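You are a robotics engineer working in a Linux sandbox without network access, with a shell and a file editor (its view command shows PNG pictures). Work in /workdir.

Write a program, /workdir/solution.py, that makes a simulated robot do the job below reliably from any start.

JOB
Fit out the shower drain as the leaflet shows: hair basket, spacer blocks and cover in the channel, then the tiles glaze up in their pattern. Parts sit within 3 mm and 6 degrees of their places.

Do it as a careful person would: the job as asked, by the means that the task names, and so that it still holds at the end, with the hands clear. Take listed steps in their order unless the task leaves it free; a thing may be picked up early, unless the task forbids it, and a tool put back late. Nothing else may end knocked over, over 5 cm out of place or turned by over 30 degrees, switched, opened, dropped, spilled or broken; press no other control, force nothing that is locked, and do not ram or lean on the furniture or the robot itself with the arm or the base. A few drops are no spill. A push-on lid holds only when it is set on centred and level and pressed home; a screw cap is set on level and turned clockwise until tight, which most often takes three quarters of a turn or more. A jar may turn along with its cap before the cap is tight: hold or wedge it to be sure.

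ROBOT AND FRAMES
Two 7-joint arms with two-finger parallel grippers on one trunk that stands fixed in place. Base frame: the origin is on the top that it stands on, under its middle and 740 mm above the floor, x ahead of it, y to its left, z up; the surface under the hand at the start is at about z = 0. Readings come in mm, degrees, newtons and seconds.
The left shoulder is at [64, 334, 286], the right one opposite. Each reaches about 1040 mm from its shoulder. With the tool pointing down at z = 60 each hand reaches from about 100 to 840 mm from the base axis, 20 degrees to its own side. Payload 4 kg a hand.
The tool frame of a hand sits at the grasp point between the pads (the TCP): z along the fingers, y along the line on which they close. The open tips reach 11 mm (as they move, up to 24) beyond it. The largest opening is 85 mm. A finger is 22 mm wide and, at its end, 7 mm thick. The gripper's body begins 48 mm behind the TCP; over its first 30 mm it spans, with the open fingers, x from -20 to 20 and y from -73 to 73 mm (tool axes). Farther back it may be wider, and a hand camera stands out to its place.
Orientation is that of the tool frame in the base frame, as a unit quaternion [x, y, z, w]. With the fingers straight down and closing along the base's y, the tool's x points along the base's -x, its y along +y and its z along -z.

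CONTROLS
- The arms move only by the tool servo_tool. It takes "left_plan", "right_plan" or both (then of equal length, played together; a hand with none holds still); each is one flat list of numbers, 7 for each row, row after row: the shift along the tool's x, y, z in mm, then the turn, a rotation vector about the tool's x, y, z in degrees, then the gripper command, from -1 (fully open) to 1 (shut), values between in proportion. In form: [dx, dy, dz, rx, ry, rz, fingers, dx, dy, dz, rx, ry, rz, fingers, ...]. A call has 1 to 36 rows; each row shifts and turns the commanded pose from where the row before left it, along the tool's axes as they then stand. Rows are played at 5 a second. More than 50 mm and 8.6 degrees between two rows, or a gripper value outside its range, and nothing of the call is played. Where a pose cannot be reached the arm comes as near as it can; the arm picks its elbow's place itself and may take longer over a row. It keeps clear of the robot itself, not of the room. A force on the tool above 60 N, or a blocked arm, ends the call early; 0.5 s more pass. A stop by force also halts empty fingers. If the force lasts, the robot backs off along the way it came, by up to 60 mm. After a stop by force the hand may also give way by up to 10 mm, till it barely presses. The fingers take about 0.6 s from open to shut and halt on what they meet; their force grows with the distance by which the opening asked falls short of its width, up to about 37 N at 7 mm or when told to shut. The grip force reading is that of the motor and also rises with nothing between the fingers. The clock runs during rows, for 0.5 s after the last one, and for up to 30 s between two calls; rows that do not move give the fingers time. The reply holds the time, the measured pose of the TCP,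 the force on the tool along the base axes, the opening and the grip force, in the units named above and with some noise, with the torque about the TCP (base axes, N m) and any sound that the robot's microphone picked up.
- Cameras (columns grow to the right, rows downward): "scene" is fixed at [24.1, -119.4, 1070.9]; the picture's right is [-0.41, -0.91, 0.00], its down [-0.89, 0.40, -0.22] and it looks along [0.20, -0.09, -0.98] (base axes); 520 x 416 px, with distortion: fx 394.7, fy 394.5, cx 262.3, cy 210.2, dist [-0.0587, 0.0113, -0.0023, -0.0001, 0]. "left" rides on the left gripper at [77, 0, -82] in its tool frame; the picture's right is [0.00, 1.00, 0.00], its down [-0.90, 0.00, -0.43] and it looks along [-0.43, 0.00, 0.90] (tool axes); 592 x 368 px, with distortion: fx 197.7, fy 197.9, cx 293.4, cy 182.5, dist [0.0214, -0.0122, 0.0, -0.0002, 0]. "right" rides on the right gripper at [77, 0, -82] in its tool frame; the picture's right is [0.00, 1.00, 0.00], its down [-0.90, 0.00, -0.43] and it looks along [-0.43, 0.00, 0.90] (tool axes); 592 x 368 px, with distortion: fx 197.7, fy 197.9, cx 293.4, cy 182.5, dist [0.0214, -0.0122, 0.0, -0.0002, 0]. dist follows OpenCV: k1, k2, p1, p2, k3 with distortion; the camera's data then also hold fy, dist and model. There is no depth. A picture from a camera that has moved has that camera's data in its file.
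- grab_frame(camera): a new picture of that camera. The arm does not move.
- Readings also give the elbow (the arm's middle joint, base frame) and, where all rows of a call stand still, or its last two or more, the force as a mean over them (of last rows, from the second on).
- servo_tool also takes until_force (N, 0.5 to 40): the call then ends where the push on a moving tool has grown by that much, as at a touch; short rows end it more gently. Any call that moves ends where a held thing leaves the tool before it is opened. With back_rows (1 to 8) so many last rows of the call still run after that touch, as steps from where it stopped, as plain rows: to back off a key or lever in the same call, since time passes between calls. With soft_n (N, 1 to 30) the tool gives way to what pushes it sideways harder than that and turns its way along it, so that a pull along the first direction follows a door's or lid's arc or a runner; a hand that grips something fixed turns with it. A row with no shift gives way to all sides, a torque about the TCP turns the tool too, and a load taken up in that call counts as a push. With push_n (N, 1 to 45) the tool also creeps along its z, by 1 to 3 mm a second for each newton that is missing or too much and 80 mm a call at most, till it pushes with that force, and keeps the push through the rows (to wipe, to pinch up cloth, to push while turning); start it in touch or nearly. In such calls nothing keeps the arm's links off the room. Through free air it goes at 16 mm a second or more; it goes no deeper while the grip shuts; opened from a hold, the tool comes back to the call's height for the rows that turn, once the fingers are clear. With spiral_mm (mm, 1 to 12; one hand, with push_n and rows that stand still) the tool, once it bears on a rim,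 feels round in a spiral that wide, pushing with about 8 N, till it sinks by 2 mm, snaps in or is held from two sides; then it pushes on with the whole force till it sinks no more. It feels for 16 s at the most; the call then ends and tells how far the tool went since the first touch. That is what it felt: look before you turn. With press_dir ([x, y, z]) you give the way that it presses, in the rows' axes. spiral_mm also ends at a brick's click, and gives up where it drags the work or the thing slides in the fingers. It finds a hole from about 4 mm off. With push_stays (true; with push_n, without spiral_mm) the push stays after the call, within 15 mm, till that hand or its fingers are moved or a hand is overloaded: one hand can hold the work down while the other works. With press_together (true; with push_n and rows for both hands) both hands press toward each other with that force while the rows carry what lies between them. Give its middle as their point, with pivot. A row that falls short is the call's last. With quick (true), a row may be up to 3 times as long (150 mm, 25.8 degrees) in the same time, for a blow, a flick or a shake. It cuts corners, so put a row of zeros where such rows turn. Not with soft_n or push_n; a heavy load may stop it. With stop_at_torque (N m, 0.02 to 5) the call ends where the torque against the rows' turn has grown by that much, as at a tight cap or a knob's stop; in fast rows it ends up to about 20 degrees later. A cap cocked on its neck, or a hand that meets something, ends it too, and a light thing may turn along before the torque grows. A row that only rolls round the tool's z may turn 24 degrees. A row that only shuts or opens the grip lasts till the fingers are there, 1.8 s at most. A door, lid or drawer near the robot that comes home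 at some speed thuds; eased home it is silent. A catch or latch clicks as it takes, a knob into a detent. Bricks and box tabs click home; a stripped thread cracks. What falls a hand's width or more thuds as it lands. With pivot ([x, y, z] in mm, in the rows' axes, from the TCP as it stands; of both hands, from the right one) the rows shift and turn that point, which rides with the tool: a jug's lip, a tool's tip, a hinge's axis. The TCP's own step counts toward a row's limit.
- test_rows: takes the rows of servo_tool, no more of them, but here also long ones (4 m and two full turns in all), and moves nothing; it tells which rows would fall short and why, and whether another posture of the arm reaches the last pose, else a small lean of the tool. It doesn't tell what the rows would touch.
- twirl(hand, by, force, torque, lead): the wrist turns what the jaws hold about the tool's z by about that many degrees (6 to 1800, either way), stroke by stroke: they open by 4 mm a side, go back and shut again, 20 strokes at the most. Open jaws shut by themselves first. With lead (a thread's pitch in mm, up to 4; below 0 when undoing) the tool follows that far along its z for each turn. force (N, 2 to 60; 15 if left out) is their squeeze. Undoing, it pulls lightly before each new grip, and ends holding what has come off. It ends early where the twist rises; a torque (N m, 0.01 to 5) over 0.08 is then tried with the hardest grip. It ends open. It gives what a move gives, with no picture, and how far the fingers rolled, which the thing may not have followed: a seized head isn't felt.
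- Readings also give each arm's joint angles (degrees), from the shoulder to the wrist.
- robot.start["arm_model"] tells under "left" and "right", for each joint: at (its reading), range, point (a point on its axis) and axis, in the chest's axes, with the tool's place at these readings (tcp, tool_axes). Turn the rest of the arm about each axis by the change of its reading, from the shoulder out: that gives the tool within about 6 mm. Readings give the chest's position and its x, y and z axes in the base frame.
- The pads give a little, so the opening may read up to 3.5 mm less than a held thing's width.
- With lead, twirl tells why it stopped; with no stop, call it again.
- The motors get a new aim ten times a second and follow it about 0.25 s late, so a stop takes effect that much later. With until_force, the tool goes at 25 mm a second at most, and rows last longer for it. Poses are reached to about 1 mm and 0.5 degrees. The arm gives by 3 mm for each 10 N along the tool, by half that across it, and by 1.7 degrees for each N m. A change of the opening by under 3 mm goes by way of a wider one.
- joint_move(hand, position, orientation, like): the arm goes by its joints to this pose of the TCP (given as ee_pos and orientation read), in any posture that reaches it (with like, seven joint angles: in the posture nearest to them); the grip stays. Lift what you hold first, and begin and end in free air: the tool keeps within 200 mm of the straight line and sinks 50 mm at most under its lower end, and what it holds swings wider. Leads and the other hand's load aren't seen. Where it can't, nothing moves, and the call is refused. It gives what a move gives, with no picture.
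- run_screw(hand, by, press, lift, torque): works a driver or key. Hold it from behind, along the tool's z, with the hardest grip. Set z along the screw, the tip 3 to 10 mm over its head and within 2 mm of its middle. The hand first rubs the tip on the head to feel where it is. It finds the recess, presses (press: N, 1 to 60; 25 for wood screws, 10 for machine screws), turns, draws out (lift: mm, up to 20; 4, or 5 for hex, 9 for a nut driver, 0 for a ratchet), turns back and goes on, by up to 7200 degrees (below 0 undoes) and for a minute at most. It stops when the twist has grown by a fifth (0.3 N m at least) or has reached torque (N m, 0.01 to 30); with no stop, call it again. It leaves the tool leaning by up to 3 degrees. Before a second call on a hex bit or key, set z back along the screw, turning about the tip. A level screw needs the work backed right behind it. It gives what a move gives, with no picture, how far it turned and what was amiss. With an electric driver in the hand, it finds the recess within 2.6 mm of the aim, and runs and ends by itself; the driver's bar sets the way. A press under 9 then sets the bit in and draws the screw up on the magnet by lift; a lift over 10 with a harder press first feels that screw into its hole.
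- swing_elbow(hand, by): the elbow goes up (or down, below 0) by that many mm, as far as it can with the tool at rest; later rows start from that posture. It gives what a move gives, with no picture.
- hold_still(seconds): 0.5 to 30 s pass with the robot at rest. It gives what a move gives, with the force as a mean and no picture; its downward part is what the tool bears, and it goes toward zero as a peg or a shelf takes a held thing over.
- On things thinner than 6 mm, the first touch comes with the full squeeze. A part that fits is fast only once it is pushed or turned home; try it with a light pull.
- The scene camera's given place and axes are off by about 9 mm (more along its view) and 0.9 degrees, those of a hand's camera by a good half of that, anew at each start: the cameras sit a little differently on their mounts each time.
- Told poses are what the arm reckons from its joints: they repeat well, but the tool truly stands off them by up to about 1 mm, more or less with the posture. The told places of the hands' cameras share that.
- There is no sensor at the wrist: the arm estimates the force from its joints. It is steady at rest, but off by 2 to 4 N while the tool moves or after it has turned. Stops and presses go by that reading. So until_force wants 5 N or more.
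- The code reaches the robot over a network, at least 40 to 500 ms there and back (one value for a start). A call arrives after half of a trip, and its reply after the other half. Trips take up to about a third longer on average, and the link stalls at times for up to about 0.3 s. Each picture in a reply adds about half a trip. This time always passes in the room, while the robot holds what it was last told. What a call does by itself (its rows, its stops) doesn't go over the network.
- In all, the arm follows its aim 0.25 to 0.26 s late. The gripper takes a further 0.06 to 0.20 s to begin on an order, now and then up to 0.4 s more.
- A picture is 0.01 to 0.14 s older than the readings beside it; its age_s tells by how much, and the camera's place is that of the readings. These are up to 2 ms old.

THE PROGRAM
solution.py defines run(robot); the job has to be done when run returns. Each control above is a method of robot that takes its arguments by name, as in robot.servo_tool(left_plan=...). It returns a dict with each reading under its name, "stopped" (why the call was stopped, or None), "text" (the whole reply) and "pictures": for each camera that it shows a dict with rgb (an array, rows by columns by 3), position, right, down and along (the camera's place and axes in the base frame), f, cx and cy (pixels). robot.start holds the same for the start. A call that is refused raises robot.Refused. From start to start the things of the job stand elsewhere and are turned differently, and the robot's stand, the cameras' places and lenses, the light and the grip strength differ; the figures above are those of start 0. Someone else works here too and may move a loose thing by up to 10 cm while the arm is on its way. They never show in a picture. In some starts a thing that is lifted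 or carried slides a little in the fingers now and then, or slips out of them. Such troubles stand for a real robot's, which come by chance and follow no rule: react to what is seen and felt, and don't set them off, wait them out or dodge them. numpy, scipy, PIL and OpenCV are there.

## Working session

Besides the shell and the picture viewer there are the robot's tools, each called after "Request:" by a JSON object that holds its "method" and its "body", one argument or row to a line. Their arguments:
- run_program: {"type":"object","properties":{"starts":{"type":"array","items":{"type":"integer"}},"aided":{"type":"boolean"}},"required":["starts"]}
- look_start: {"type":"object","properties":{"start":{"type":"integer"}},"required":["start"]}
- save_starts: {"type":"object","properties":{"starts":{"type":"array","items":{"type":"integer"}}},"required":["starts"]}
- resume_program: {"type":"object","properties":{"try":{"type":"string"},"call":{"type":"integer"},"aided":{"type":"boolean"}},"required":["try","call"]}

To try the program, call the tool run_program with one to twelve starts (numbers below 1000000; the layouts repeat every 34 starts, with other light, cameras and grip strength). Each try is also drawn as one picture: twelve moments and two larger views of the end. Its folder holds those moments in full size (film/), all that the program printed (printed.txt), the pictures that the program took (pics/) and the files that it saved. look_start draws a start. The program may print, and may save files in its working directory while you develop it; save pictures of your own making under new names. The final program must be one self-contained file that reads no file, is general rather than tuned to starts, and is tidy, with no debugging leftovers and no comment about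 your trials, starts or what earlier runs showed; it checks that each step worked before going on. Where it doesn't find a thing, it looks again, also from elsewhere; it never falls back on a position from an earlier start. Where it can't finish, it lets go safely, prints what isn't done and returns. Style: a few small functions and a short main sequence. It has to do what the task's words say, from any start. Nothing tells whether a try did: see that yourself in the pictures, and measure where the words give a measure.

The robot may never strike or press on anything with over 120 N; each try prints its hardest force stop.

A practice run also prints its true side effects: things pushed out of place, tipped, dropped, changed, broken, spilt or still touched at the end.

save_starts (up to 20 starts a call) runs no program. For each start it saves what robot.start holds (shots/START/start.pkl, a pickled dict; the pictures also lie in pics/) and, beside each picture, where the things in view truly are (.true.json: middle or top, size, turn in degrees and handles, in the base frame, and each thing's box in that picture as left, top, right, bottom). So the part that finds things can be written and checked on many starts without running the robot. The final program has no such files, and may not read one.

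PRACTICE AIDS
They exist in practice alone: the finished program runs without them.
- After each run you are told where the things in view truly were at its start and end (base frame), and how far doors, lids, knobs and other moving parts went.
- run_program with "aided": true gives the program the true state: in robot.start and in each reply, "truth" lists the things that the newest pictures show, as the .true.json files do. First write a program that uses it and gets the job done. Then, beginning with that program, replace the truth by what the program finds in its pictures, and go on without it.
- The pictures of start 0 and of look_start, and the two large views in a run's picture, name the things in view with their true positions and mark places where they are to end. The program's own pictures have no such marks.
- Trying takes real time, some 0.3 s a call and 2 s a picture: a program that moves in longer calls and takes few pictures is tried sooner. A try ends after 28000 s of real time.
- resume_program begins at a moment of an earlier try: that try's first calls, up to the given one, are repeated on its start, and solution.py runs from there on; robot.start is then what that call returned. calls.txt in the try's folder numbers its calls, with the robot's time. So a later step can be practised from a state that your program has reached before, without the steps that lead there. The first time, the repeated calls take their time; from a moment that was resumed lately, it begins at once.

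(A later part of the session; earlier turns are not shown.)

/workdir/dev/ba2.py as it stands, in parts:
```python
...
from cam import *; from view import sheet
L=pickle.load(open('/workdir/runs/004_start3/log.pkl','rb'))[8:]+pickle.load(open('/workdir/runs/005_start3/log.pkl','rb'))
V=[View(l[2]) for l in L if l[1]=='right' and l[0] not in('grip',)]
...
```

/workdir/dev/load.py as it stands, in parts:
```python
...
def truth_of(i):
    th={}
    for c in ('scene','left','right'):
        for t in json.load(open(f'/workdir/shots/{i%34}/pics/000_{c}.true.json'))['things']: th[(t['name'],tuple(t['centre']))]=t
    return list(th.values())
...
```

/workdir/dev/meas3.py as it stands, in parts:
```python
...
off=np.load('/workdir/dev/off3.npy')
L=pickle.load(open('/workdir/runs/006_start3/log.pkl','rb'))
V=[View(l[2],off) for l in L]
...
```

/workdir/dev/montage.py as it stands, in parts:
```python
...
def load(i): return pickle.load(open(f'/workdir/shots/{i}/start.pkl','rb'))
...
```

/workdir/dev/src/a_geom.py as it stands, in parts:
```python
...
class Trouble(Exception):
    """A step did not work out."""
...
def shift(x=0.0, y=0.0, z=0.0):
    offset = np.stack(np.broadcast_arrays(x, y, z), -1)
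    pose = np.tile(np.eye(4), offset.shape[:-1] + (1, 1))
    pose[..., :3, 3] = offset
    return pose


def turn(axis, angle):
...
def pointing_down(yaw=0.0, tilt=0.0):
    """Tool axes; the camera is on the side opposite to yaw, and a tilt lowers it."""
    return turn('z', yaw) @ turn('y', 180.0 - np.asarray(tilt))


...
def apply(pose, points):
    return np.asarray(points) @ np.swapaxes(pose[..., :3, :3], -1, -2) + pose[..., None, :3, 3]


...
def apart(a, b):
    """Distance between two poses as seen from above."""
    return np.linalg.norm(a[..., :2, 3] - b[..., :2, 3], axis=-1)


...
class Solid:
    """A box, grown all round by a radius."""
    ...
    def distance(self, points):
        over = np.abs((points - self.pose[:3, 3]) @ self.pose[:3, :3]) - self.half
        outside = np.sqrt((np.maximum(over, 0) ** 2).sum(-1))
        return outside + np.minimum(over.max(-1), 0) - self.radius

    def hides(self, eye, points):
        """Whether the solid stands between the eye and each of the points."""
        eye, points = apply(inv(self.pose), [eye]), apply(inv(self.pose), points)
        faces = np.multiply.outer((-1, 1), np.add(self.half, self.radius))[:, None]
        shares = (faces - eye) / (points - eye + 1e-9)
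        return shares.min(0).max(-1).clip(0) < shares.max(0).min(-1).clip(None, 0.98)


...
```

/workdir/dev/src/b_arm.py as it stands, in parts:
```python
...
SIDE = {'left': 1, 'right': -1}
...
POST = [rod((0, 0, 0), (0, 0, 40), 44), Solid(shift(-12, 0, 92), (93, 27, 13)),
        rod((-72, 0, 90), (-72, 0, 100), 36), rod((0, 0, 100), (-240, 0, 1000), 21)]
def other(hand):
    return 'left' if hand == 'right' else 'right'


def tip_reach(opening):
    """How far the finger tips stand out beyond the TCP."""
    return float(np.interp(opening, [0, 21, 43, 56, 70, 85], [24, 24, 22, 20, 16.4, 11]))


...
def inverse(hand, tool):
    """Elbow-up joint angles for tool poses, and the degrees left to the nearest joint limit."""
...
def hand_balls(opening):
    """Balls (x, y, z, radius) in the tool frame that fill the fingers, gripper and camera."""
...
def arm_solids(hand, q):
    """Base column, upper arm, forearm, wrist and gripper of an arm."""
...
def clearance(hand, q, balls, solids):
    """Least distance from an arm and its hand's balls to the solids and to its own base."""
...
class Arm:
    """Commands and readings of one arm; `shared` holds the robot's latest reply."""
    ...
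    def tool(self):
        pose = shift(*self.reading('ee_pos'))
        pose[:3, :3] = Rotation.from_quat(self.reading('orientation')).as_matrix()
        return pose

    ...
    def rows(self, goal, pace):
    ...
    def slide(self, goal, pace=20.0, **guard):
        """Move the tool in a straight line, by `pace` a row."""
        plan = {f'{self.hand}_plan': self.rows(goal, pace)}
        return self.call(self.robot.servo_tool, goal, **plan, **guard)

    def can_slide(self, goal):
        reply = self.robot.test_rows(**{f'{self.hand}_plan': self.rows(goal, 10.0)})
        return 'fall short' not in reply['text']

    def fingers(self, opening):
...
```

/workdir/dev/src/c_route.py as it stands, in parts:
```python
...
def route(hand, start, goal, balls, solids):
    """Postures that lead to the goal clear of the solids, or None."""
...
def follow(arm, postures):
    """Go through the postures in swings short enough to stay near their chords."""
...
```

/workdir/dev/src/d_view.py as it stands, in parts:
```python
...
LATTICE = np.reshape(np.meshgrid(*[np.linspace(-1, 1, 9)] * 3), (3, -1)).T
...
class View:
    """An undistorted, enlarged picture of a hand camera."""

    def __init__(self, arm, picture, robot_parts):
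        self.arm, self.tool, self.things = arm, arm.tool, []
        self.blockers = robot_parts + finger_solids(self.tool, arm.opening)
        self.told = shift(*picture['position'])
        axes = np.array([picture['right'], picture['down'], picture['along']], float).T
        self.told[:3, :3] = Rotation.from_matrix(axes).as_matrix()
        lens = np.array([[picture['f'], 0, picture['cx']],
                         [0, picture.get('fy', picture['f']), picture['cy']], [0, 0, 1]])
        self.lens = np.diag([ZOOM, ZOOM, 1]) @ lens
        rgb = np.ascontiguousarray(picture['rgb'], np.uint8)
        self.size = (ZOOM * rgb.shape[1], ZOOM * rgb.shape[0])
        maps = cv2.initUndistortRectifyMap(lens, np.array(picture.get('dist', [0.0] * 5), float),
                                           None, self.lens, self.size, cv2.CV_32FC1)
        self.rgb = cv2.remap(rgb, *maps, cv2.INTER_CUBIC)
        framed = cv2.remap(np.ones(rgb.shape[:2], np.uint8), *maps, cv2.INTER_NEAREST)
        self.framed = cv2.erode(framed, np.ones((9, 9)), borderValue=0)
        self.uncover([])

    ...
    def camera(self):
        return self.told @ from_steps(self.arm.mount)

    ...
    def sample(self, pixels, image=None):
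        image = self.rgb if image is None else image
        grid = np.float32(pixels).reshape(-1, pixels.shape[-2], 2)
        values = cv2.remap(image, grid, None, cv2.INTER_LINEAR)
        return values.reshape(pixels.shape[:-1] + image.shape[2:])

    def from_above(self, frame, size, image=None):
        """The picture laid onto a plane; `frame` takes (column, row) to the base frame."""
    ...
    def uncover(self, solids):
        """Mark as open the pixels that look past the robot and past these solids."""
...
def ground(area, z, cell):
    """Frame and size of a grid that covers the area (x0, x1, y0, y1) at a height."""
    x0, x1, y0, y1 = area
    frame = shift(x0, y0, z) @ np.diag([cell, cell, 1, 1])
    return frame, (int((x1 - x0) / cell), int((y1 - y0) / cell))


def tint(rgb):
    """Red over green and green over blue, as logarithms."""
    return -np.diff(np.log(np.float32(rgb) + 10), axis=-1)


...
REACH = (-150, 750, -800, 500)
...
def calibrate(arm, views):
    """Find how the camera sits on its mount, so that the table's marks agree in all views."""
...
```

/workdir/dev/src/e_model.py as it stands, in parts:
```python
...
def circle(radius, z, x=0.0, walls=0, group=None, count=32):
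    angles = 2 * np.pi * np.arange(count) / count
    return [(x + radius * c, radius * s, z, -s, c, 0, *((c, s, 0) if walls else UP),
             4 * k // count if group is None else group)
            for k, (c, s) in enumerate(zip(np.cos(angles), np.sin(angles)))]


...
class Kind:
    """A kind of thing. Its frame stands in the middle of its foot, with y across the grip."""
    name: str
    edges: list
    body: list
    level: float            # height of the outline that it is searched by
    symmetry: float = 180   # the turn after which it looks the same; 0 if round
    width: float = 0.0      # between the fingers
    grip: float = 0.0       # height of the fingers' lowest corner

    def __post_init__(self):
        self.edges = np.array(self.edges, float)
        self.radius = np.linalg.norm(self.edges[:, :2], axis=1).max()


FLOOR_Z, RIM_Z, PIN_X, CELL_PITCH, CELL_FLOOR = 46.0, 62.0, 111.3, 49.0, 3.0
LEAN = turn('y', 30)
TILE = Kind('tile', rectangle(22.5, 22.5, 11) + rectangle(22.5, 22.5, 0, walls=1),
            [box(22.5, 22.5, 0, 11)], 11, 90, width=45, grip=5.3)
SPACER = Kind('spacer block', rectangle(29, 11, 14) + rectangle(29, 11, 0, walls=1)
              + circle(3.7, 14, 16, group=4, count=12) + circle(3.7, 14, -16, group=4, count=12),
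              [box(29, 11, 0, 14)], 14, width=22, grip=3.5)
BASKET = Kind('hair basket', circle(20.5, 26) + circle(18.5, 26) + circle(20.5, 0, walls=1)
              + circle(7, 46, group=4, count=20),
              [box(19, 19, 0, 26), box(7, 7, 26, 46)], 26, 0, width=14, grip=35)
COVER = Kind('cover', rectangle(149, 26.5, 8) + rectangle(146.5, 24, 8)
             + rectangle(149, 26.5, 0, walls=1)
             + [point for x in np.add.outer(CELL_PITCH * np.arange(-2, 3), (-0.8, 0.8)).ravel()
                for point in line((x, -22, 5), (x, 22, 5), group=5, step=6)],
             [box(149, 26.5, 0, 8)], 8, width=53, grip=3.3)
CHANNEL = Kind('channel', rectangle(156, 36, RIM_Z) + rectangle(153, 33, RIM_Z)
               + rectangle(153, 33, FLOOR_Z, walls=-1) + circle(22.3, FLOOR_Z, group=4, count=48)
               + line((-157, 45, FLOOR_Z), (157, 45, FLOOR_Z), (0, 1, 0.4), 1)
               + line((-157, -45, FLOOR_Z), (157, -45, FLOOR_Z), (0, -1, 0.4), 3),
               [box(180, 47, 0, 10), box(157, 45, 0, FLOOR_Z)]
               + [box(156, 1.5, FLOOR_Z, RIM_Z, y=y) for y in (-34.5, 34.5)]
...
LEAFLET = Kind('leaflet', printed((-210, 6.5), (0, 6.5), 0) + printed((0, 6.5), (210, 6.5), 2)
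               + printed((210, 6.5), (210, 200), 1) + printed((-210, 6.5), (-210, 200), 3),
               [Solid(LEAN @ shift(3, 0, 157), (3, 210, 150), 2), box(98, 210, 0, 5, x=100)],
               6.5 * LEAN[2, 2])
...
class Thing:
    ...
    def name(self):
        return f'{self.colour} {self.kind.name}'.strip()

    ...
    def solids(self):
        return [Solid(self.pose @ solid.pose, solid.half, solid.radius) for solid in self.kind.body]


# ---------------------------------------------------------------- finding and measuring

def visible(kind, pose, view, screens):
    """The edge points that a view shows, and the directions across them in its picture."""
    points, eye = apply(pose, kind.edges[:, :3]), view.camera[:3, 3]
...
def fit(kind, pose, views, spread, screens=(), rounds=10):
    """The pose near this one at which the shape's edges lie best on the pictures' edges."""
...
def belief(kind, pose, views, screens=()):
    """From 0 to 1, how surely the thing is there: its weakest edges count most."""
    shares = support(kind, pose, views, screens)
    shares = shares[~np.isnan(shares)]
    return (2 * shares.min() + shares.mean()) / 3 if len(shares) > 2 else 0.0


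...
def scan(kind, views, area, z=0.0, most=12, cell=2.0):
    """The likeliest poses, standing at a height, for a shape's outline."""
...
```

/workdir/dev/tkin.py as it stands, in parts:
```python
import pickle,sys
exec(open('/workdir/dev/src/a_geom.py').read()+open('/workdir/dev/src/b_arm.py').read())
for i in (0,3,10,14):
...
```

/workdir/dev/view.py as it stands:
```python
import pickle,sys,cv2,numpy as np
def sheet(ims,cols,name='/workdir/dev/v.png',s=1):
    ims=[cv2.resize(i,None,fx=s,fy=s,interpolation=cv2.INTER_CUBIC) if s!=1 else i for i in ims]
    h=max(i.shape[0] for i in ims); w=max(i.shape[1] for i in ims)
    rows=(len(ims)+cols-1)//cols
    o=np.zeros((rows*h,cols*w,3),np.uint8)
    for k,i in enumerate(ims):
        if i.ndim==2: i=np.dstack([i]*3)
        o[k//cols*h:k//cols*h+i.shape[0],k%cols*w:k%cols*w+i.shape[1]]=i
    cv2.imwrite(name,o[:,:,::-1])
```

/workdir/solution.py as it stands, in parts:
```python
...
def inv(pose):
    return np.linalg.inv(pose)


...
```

View /workdir/dev/v.png

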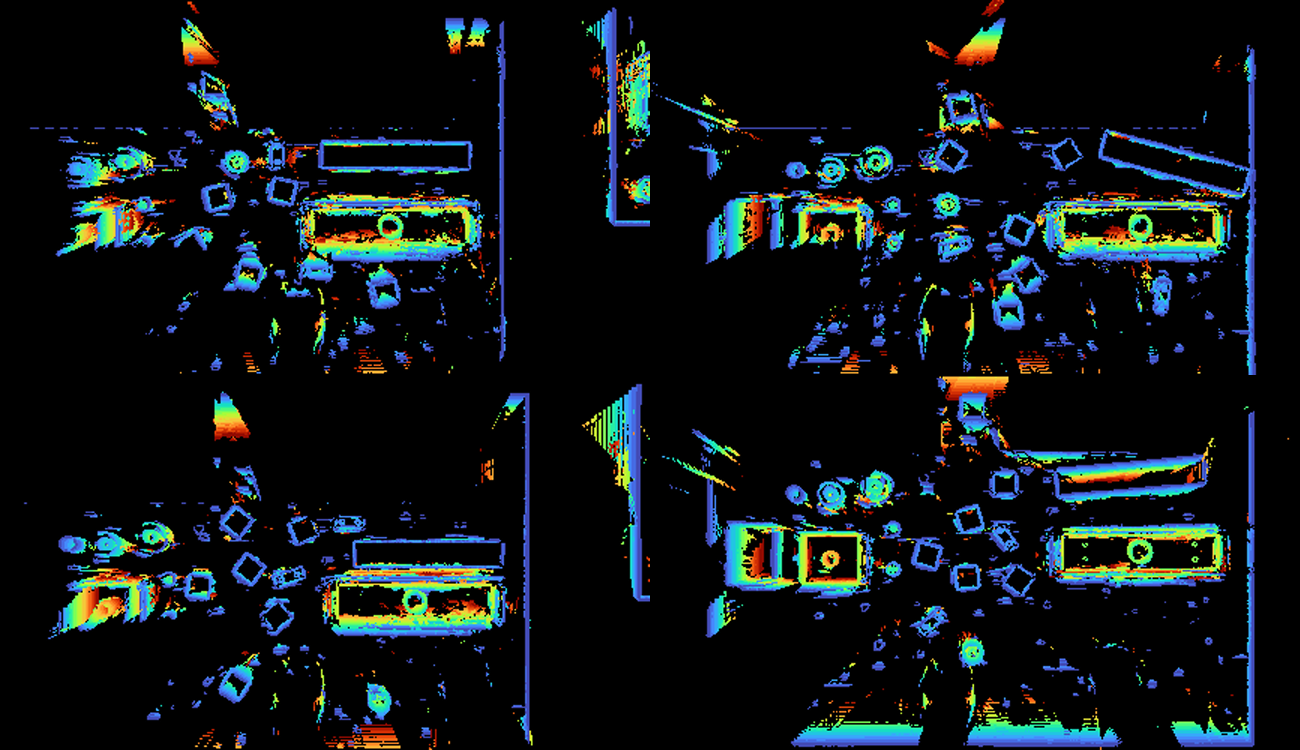

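```bash
cd /workdir; python3 - <<'E'
p='/workdir/dev/src/e_model.py'; s=open(p).read()
s=s.replace('''    width: float = 0.0      # between the fingers
    grip: float = 0.0       # height of the fingers' lowest corner
''','''    grips: tuple = ()       # place of the finger tips and width; the first is the one to fit it by
''')
s=s.replace("11, 90, width=45, grip=5.3)","11, 90, [(shift(z=5.3), 45)])")
s=s.replace("14, width=22, grip=3.5)","14, 180, [(shift(z=3.5), 22), (flat(0, 0, 3.5, 90), 58)])")
s=s.replace("26, 0, width=14, grip=35)","26, 0, [(shift(z=35), 14)])")
s=s.replace("8, width=53, grip=3.3)","8, 180, [(shift(z=3.3), 53)])")
s=s.replace('''        self.radius = np.linalg.norm(self.edges[:, :2], axis=1).max()
''','''        self.radius = np.linalg.norm(self.edges[:, :2], axis=1).max()

    def spread(self, across, up=0.0, tip=0.0):
        """Doubt about a pose, as shifts and turns that move the edges by these lengths."""
        degrees = 45 / self.radius
        return np.array([across, across, up, tip * 1.5, tip * degrees,
                         across * degrees * bool(self.symmetry)])
''')
s=s.replace('''        return [Solid(self.pose @ solid.pose, solid.half, solid.radius) for solid in self.kind.body]
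''','''        return [Solid(self.pose @ solid.pose, solid.half, solid.radius) for solid in self.kind.body]

    @property
    def points(self):
        """Points that fill its bounds."""
        return np.concatenate([apply(solid.pose, LATTICE * solid.half) for solid in self.solids])
''')
s+='''

def colour_of(pose, views, screens):
    """The glaze of a tile, from the view with the least glare on it."""
    points = apply(pose, LATTICE[::4] * (15, 15, 0) + (0, 0, TILE.level))
    colours = []
    for view in views:
        pixels = view.pixels(points)
        keep = view.sample(pixels, view.open) > 0
        for solid in screens:
            keep &= ~solid.hides(view.camera[:3, 3], points)
        if keep.mean() > 0.5:
            colours.append(np.median(view.sample(pixels)[keep], 0))
    seen = tint(min(colours, key=sum, default=(255, 255, 255)))
    return min(GLAZES, key=lambda name: np.linalg.norm(seen - GLAZES[name]))
'''
s=s.replace("LEAN = turn('y', 30)\n","GLAZES = {'green': (-0.18, 0.33), 'white': (0.05, 0.08), 'blue': (-0.25, -0.28)}\nLEAN = turn('y', 30)\n")
open(p,'w').write(s)

p='/workdir/dev/src/d_view.py'; s=open(p).read()
s=s.replace("""        self.arm, self.tool, self.things = arm, arm.tool, []
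""","""        self.arm, self.tool = arm, arm.tool
""")
s=s.replace("def __init__(self, arm, picture, robot_parts):","def __init__(self, arm, picture, blockers):").replace("robot_parts + finger","blockers + finger")
open(p,'w').write(s)

p='/workdir/dev/src/b_arm.py'; s=open(p).read()
s=s.replace('''    def can_slide(self, goal):
        reply = self.robot.test_rows(**{f'{self.hand}_plan': self.rows(goal, 10.0)})
        return 'fall short' not in reply['text']
''','''    def steer(self, goal, pace=20.0, **guard):
        """Slide, allowing for the way by which the tool now stands off its aim."""
        return self.slide(goal @ inv(self.tool) @ self.aim, pace, **guard)
''')
open(p,'w').write(s)
E
cat > dev/src/f_scene.py <<'E'


# ---------------------------------------------------------------- the scene

STOCK = [(CHANNEL, '', 1), (COVER, '', 1), (BASKET, '', 1), (SPACER, '', 2)]
STOCK += [(TILE, colour, 2) for colour in GLAZES]
PARK = {'right': shift(200, -620, 380) @ pointing_down(90),
        'left': shift(340, 300, 400) @ pointing_down(90)}
SURVEY = {'right': [(360, -100, 0, 0), (400, -430, -40, -10), (230, -560, -110, 0),
                    (320, -300, -90, -10), (170, -130, -130, 0), (330, -250, 120, 0),
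                    (170, -520, 120, -10)],
          'left': [(380, 200, 10, 0), (330, 30, 90, -10), (170, 130, 150, 0), (300, 150, -110, -10)]}
SURVEY_Z, LOW_THINGS, TALL_THINGS, SURE = 330.0, 80.0, 280.0, 0.5


class Scene:
    """The arms and what is known of the things on the table."""

    def __init__(self, robot):
        self.robot, self.shared = robot, dict(robot.start)
        self.arms = {hand: Arm(robot, hand, self.shared) for hand in SIDE}
        self.things, self.spots, self.ceiling = [], [], TALL_THINGS

    def every(self, kind, colour=''):
        return [thing for thing in self.things if thing.kind is kind and thing.colour == colour]

    def solids(self, *without):
        return [solid for thing in self.things if thing not in without for solid in thing.solids]

    def tall(self):
        return [solid for leaflet in self.every(LEAFLET) for solid in leaflet.solids]

    def look(self, arm):
        picture = self.robot.grab_frame(camera=arm.hand)['pictures'][arm.hand]
        idle = self.arms[other(arm.hand)]
        view = View(arm, picture, POST + arm_solids(arm.hand, arm.joints)[:2]
                    + arm_solids(idle.hand, idle.joints))
        view.uncover(self.tall())
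        return view

    def move(self, arm, goal, load=None):
        """Take the tool to a pose through free air; tell whether it came there."""
        balls = hand_balls(max(arm.asked, arm.opening))
        if load:
            points = apply(inv(arm.tool), load.points[::2])
            balls = np.r_[balls, np.c_[points, np.zeros(len(points))]]
        idle = self.arms[other(arm.hand)]
        solids = (POST + self.tall() + arm_solids(idle.hand, idle.joints)
                  + [box(2000, 2000, -100, self.ceiling)])
        posture, room = inverse(arm.hand, goal)
        postures = room > 0 and route(arm.hand, arm.joints, posture, balls, solids)
        return bool(postures) and follow(arm, postures)

    def park(self, arm):
        return self.move(arm, PARK[arm.hand])

    def travel(self, arm, goal, load=None):
        if not (self.park(self.arms[other(arm.hand)]) and self.move(arm, goal, load)):
            raise Trouble(f'the {arm.hand} hand did not get through')


def candidates(scene, kind, views, area, z=0.0, most=12):
    """Things of a kind that the views show and that are not known yet, the surest first."""
    screens, found = scene.solids(), []
    for pose in scan(kind, views, area, z, most):
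        spread = (2, 6, 0, 0, 0, 0.6) if kind is LEAFLET else kind.spread(2)
        pose = fit(kind, pose, views, spread, screens)
        sure = belief(kind, pose, views, screens)
        if sure > SURE:
            colour = colour_of(pose, views, screens) if kind is TILE else ''
            found.append((sure, Thing(kind, pose, colour)))
    return [thing for _, thing in sorted(found, key=lambda entry: -entry[0])]


def stands_free(scene, thing, *without):
    points = thing.points
    return all(solid.distance(points).min() > -2.5 for solid in scene.solids(thing, *without))


def take_stock(scene, views):
    """Add what the views show of the wanted things; tell the names of those still missing."""
    found, missing = {}, []
    for kind, colour, count in [(LEAFLET, '', 2)] + STOCK:
        if kind not in found and len(scene.every(kind, colour)) < count:
            found[kind] = candidates(scene, kind, views, REACH, most=5 if kind.radius > 100
                                     and kind is not LEAFLET else 16)
        for thing in found.get(kind, []):
            if (thing.colour == colour and len(scene.every(kind, colour)) < count
                    and stands_free(scene, thing)):
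                scene.things.append(thing)
        if kind is LEAFLET:
            for view in views:
                view.uncover(scene.tall())
        missing += [Thing(kind, None, colour).name] * (count - len(scene.every(kind, colour)))
    return missing


def overview(scene, offset):
    """Pictures of the whole table from both hands."""
    views = []
    for hand, stations in SURVEY.items():
        arm = scene.arms[hand]
        scene.park(scene.arms[other(hand)])
        for x, y, yaw, tilt in stations:
            if scene.move(arm, shift(x, y, SURVEY_Z) @ pointing_down(yaw, tilt) @ offset):
                views.append(scene.look(arm))
    return views


def survey(scene):
    """Calibrate the hand cameras and find everything, looking again for what is missing."""
    for arm in scene.arms.values():
        if arm.tool[2, 3] < SURVEY_Z:
            arm.slide(shift(z=SURVEY_Z - arm.tool[2, 3]) @ arm.tool, 40)
    views = []
    for offset in (flat(0, 0), flat(-40, 30, 0, 25), flat(30, -40, -30, -25)):
        views += overview(scene, offset)
        for arm in scene.arms.values():
            calibrate(arm, [view for view in views if view.arm is arm])
        for view in views:
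            view.uncover(scene.tall())
        missing = take_stock(scene, views)
        if not missing:
            break
    else:
        raise Trouble('not found: ' + ', '.join(missing))
    scene.ceiling = LOW_THINGS
    places = [thing.pose[:2, 3] for thing in scene.things if thing.kind is not LEAFLET]
    between = np.round([(a + b) / 2 for a in places for b in places], -1)
    scene.spots = between[np.unique(between // 45, axis=0, return_index=True)[1]]
E
cat > dev/src/g_plan.py <<'E'


# ---------------------------------------------------------------- choosing grips

TILTS = np.array([0, -10, 10, -17, 17, -24, 24, -31, 31, -38, 38])
TILT_COST = (TILTS / np.where(TILTS < 0, 25, 21)) ** 2
RELAY_COST, PLAY, HOVER_Z = 3.0, 12.0, 100.0


@dataclass
class Carry:
    """One hand's way of taking a part to a pose."""
    hand: str
    width: float
    hold: np.ndarray        # the tool in the part's frame
    goal: np.ndarray
    final: bool


def holds(grip, width, turns):
    """Tool poses in a part's frame, for each tilt about the closing line and each turn."""
    slope = np.sin(np.radians(TILTS))[:, None]
    return (turn('z', turns) @ grip @ shift(14 * slope, 0, 11 * abs(slope))
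            @ pointing_down(0, TILTS[:, None]) @ shift(z=-tip_reach(width)))


def hover(pose):
    """The shift that lifts a part over all that lies about."""
    return shift(z=max(HOVER_Z - pose[2, 3], 35))


def awkwardness(hand, tools, opening, solids):
    """A cost for each tool pose, infinite where the arm cannot take it."""
    q, room = inverse(hand, tools)
    parked = arm_solids(other(hand), inverse(other(hand), PARK[other(hand)])[0])
    gap = np.zeros(room.shape)
    gap[room > 2] = clearance(hand, q[room > 2], hand_balls(opening), POST + parked + solids)
    return np.where(gap > 0.5, 5 / room.clip(2) + 4 / (gap.clip(0) + 2) + abs(q[..., 6]) / 400, np.inf)


def efforts(scene, part, pose, turns):
    """Cost of holding a part at a pose, by grip, hand, tilt and turn."""
    below = apply(pose, [(0, 0, 0)]) + shift(z=-np.arange(0, 70, 3))[:, :3, 3]
    solids = [solid for solid in scene.solids(part) if solid.distance(below).min() > 0
              and solid.distance(pose[:3, 3]) < 350]
    costs = []
    for grip, width in part.kind.grips:
        tools = pose @ holds(grip, width, turns)
        tools = np.array([tools, hover(pose) @ tools])
        costs.append([awkwardness(hand, tools, width + PLAY, solids).max(0) for hand in SIDE])
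    return np.array(costs) + TILT_COST[:, None] / 2


def spots_for(scene, part):
    """Free poses on the table at which to change the grip."""
    yaws = np.arange(0, max(part.kind.symmetry, 1), 45)
    solids = POST + scene.solids(part) + [arm_solids(hand, np.zeros(7))[0] for hand in SIDE]
    for pose in (flat(x, y, 0, yaw) for x, y in scene.spots for yaw in yaws):
        points = Thing(part.kind, pose).points
        if min(solid.distance(points).min() for solid in solids) > 22:
            yield pose


def plan(scene, part, target, doubt):
    """The next carry toward a target, by way of a change of grip if that is easier.

    `doubt` shuffles the choice, so that a step that failed is tried in another way.
    """
    kind, random = part.kind, np.random.default_rng(len(scene.things) + doubt)
    turns = np.arange(0, 360, kind.symmetry or 30)
    seats = turns if kind is not TILE else turns[::2]
    here, there = efforts(scene, part, part.pose, turns), efforts(scene, part, target, seats)
    here += doubt * random.random(here.shape)
    there += doubt * random.random(there.shape) / 2 + 2 * TILT_COST[:, None]
    there[1:] = np.inf
    ways = [((here.min(-1) + there.min(-1)).min(), target, there, seats)]
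    for spot in spots_for(scene, part) if ways[0][0] > RELAY_COST + 1 else ():
        between = efforts(scene, part, spot, turns)
        legs = [(end.min(-1) + between.min(-1)).min() for end in (here, there)]
        ways.append((sum(legs) + RELAY_COST + apart(spot, target) / 1000, spot, between, turns))
    cost, goal, there, seats = min(ways, key=lambda way: way[0])
    if np.isinf(cost):
        raise Trouble(f'no hand can bring the {part.name}')
    choice = np.unravel_index((here.min(-1) + there.min(-1)).argmin(), here.shape[:-1])
    (grip, width), taken, set_down = kind.grips[choice[0]], here[choice].argmin(), there[choice].argmin()
    return Carry(list(SIDE)[choice[1]], width, holds(grip, width, turns)[choice[2], taken],
                 goal @ turn('z', seats[set_down] - turns[taken]), goal is target)
E
cat > dev/t9.py <<'E'
exec(open('/workdir/dev/load.py').read())
class R: pass
def truth_scene(st):
    r=R(); r.start=pickle.load(open(f'/workdir/shots/{st}/start.pkl','rb')); sc=Scene(r); tr=truth_of(st)
    jet={22:(594,237),29:(594,237)}.get(st) or [t for t in tr if t['name']=='jet leaflet'][0]['centre']
    sc.things.append(Thing(CHANNEL,flat(jet[0]-299,jet[1]-620,0,90)))
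    sc.things.append(Thing(LEAFLET,flat(jet[0]-100,jet[1])))
    for t in tr:
        P=flat(*t['centre'][:2],0,t['yaw']); n=t['name']
        if n=='drain leaflet': sc.things.append(Thing(LEAFLET,P@turn('z',90)@shift(-100)))
        if n=='drain cover': sc.things.append(Thing(COVER,P))
        if n=='hair basket': sc.things.append(Thing(BASKET,P))
        if n=='spacer block': sc.things.append(Thing(SPACER,P@turn('z',90)))
        if 'tile' in n: sc.things.append(Thing(TILE,P,n.split()[0]))
    places = [thing.pose[:2, 3] for thing in sc.things if thing.kind is not LEAFLET]
    between = np.round([(a + b) / 2 for a in places for b in places], -1)
    sc.spots = between[np.unique(between // 45, axis=0, return_index=True)[1]]
    sc.ceiling=LOW_THINGS
    return sc
if __name__=='__main__':
  for st in (map(int,sys.argv[1:]) if sys.argv[1:] else range(34)):
    sc=truth_scene(st); C=sc.things[0].pose; t=time.time()
    jobs=[(sc.every(BASKET)[0],C@shift(z=12))]+[(p,C@flat(s*PIN_X,0,46,90)) for p,s in zip(sc.every(SPACER),(1,-1))]+[(sc.every(COVER)[0],C@shift(z=60))]
    for k,c in enumerate(GLAZES): jobs+=[(p,C@shift(s*(k+.5)*49,0,63)) for p,s in zip(sc.every(TILE,c),(1,-1))]
    out=f'{st:2d} {C[:2,3]} '
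    for p,T in jobs:
        out+=' '+p.name[0].upper()+':'
        for i in range(3):
            try: c=plan(sc,p,T,0)
            except Trouble: out+='FAIL'; break
            tilt=np.degrees(np.arcsin(-c.hold[2,0])); out+=f'{c.hand[0]}{tilt:.0f}'+('x' if c.width==58 else '')+('' if c.final else '>'); p.pose=c.goal
            if c.final: break
        p.pose=T
    print(out,'%.1fs'%(time.time()-t))
E
python3 dev/t9.py
```

```text
 0 [ 295. -483.]  H:l10>r0 S:l-24 S:FAIL C:r0 G:r0 G:r17 W:r0 W:r0 B:l-10 B:r0 3.0s
 1 [ 295. -383.]  H:l-10 S:l0 S:l0>r0 C:r10 G:l-10 G:r0 W:l0 W:r0 B:l0 B:r0 1.2s
 2 [ 295. -383.]  H:l-10 S:r24 S:r17 C:r10 G:l-10 G:l-17 W:l0 W:r0 B:l0 B:r0 2.2s
 3 [ 195. -183.]  H:l0 S:l10x>l0 S:l0 C:l0 G:FAIL G:l0 W:r0 W:r0>l0 B:r0 B:l0 1.9s
 4 [ 295. -483.]  H:r10 S:r10 S:l10x>r0 C:r0 G:r10 G:r17 W:l17 W:r0 B:l-10 B:r0 1.2s
 5 [ 195. -183.]  H:r10 S:l0 S:l17 C:l0 G:r10 G:r-17 W:r0 W:l0 B:l0 B:l0 0.3s
 6 [ 245. -283.]  H:l0 S:l0 S:r10 C:l0 G:l0 G:l0 W:l0 W:l-10 B:l0 B:l-10 0.3s
 7 [ 295. -383.]  H:l-10 S:l0 S:l0x>r0 C:l-17 G:l-10 G:r0 W:l0 W:r0 B:l0 B:r0 0.9s
 8 [ 295. -383.]  H:l-10 S:l0 S:r17 C:r10 G:l-10 G:r0 W:l-10 W:r0 B:l0 B:r0 0.3s
 9 [ 295. -383.]  H:l-10 S:l0 S:r17 C:FAIL G:l-10 G:r0 W:l-10 W:r10 B:l0 B:r10 1.3s
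10 [ 195. -383.]  H:l-10 S:r31x>l0 S:r10 C:l-31 G:l0 G:l-10 W:l0 W:l-17 B:l0 B:r10 1.4s
11 [ 295. -383.]  H:l-10 S:l0 S:r17 C:FAIL G:l-10 G:r0 W:l0 W:l-24 B:l0 B:r0 0.5s
12 [ 295. -483.]  H:r10 S:r10 S:r10 C:r0 G:r0 G:l0>r0 W:r0 W:r0 B:l-10 B:r0 0.9s
13 [ 295. -483.]  H:r17 S:r24 S:r0 C:r0 G:r0 G:l0>r0 W:l17 W:r0 B:l-10 B:r10 1.9s
14 [ 195. -233.]  H:l0 S:l0 S:l0 C:FAIL G:l0 G:l0 W:r10 W:l-10 B:l0 B:l0 0.5s
15 [ 245. -333.]  H:l0 S:l0 S:r24 C:l0 G:l0 G:l-10 W:l10 W:l-10 B:l0 B:r10 1.2s
16 [ 295. -383.]  H:r10 S:l0 S:FAIL C:r10 G:r24 G:l-17 W:l0 W:r0 B:l0 B:r0 1.9s
17 [ 295. -383.]  H:l-10 S:l0 S:r24 C:FAIL G:l-10 G:l-17 W:l0 W:r-10 B:l0 B:r0 1.8s
18 [ 295. -383.]  H:l-10 S:l0 S:FAIL C:r10 G:l-10 G:l-17 W:l0 W:l-24 B:l0 B:r0 2.4s
19 [ 295. -383.]  H:l-10 S:l0 S:r0 C:r10 G:l-10 G:r0 W:l0 W:r10 B:l0 B:r0 0.3s
20 [ 245. -433.]  H:r10 S:l0 S:l10>r0 C:r10 G:l-10 G:r10 W:l-17 W:r10 B:l0 B:r10 1.1s
21 [ 295. -383.]  H:l-10 S:l0 S:r38>r0 C:l-17 G:l-10 G:r0 W:l0 W:r0 B:l-10 B:r0 1.6s
22 [ 295. -383.]  H:l-10 S:l0 S:l10x>r0 C:FAIL G:l-10 G:r0 W:l0 W:r0 B:l0 B:r0 1.6s
23 [ 295. -383.]  H:l-10 S:l0 S:r10 C:r10 G:l-10 G:r10 W:l0 W:l-24 B:l0 B:r0 1.1s
24 [ 245. -283.]  H:l0 S:l0 S:r10 C:l0 G:l0 G:l0 W:l0 W:l-10 B:l0 B:l-10 0.3s
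25 [ 295. -383.]  H:l-10 S:l0 S:l10>r0 C:r10 G:l-10 G:r38>r0 W:l0 W:r0 B:l0 B:r0 2.4s
26 [ 295. -483.]  H:r0 S:l-24 S:l-10>r0 C:r0 G:r0 G:r10 W:l17 W:r0 B:l-10 B:r0 1.8s
27 [ 295. -483.]  H:r0 S:r10 S:l0>r0 C:r0 G:r0 G:r0 W:l-17 W:r0 B:l-10 B:r10 0.9s
28 [ 295. -483.]  H:r10 S:r10 S:r10x>r10 C:r0 G:r0 G:r0 W:l-17 W:r0 B:l-10 B:l0>r0 2.0s
29 [ 295. -383.]  H:l-10 S:l0 S:l-38>r0 C:r10 G:l-10 G:r0 W:l0 W:r10 B:l10 B:r0 1.7s
30 [ 245. -283.]  H:l0 S:l0 S:r10 C:l0 G:l0 G:l0 W:l0 W:l-10 B:l0 B:l-10 0.3s
31 [ 295. -383.]  H:l-10 S:l0 S:r0 C:r10 G:l-10 G:r10 W:l0 W:r0 B:l0 B:FAIL 1.5s
32 [ 295. -383.]  H:l-10 S:l0 S:l0>r0 C:r10 G:l-10 G:FAIL W:l0 W:r10 B:l0 B:r0 2.2s
33 [ 295. -383.]  H:r10 S:l0 S:r10 C:FAIL G:l-10 G:r0 W:l0 W:l10>r0 B:l0 B:r0 1.4s
```

```bash
cd /workdir; cat > dev/t10.py <<'E'
exec(open('/workdir/dev/load.py').read())
ims=[]
for st in map(int,sys.argv[1:]):
    s=pickle.load(open(f'/workdir/shots/{st}/start.pkl','rb'))
    v=View(Arm(None,'right',s),s['pictures']['scene'],[])
    frame,size=ground((-50,620,-680,120),5,2)
    im=np.ascontiguousarray(v.from_above(frame,size).transpose(1,0,2)[::-1,::-1]); cv2.putText(im,str(st),(5,25),0,.8,(255,0,0),2)
    ims.append(im)
sheet(ims,4,s=.9)
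E
python3 dev/t10.py 0 3 9 11 14 16 17 18 22 31 32 33
```

```text
(no output)
```

View /workdir/dev/v.png

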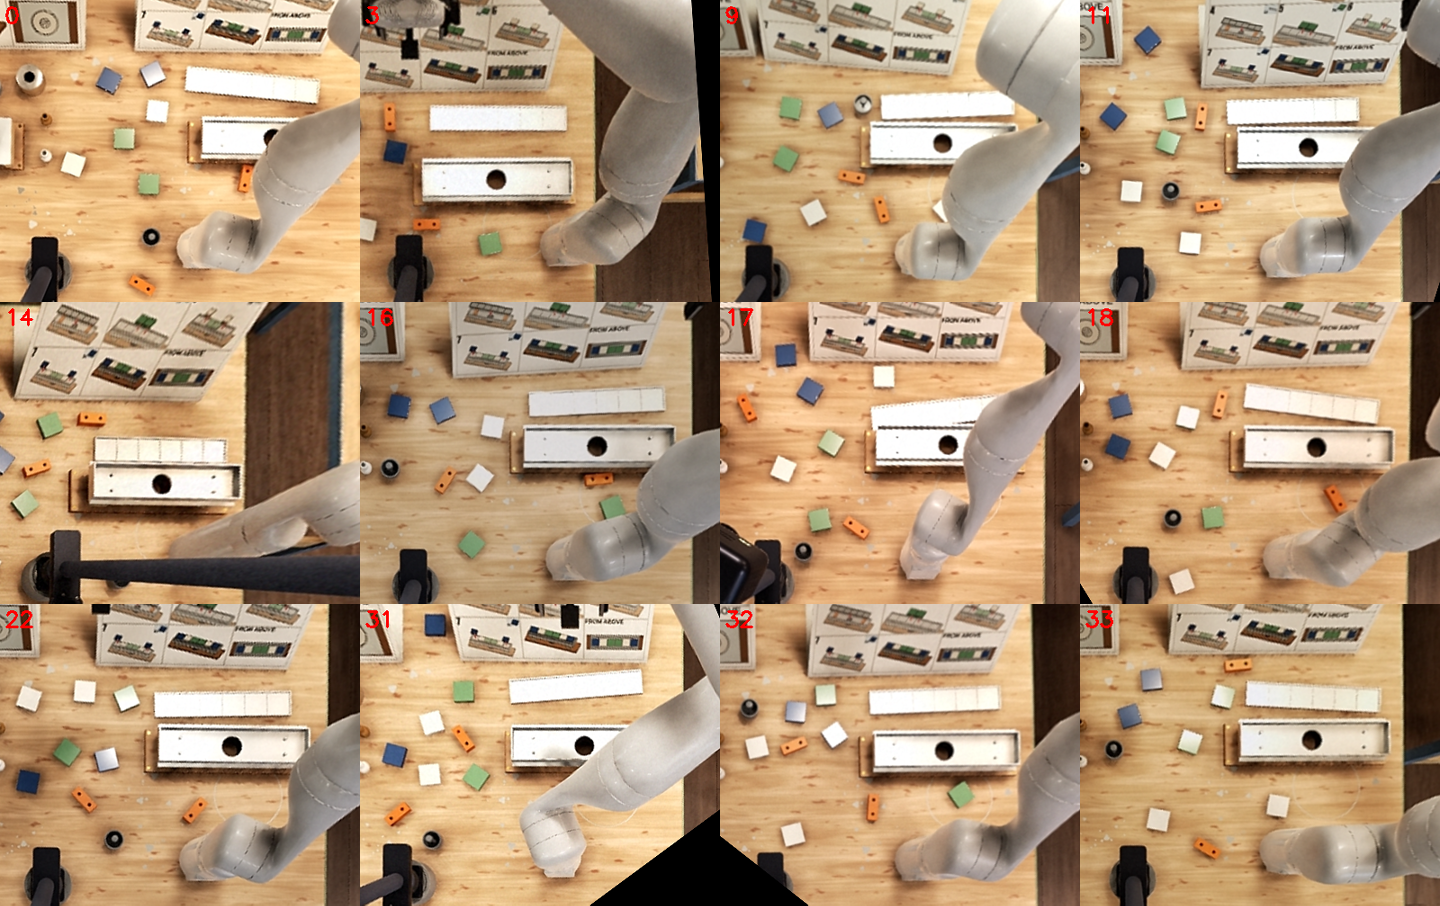

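```bash
cd /workdir; cat > dev/t11.py <<'E'
exec(open('/workdir/dev/load.py').read())
log=pickle.load(open('/workdir/runs/005_start3/log.pkl','rb'))+pickle.load(open('/workdir/runs/004_start3/log.pkl','rb'))+pickle.load(open('/workdir/runs/006_start3/log.pkl','rb'))
seen=set(); ims=[]
for n,c,pic,sh,tr in log:
    if c!='right': continue
    o=round(sh['right_opening']/5)
    if o in seen: continue
    seen.add(o); arm=Arm(None,'right',sh); arm.mount=np.array([1.9,1.4,-13.1,-0.12,-0.37,0.18]); v=View(arm,pic,[])
    F=np.eye(4); F[:3,0]=(0,.25,0); F[:3,1]=(0,0,.25); F[:3,2]=(1,0,0); F[:3,3]=(11,0,-80)
    im=v.from_above(arm.tool@F,(340,440)); im=np.uint8(255*(im/255.)**.5)
    for x,y,z,r in hand_balls(arm.opening):
        if y>0 and x>=0 and x<10: cv2.circle(im,(int(y*4),int((z+80)*4)),int(r*4),(255,0,0),1)
    cv2.putText(im,'%.0f'%arm.opening,(250,420),0,1,(0,0,255),2); ims.append(im)
sheet(ims,4)
E
python3 dev/t11.py; python3 -c "import mujoco" 
```

```text
(no output)
```

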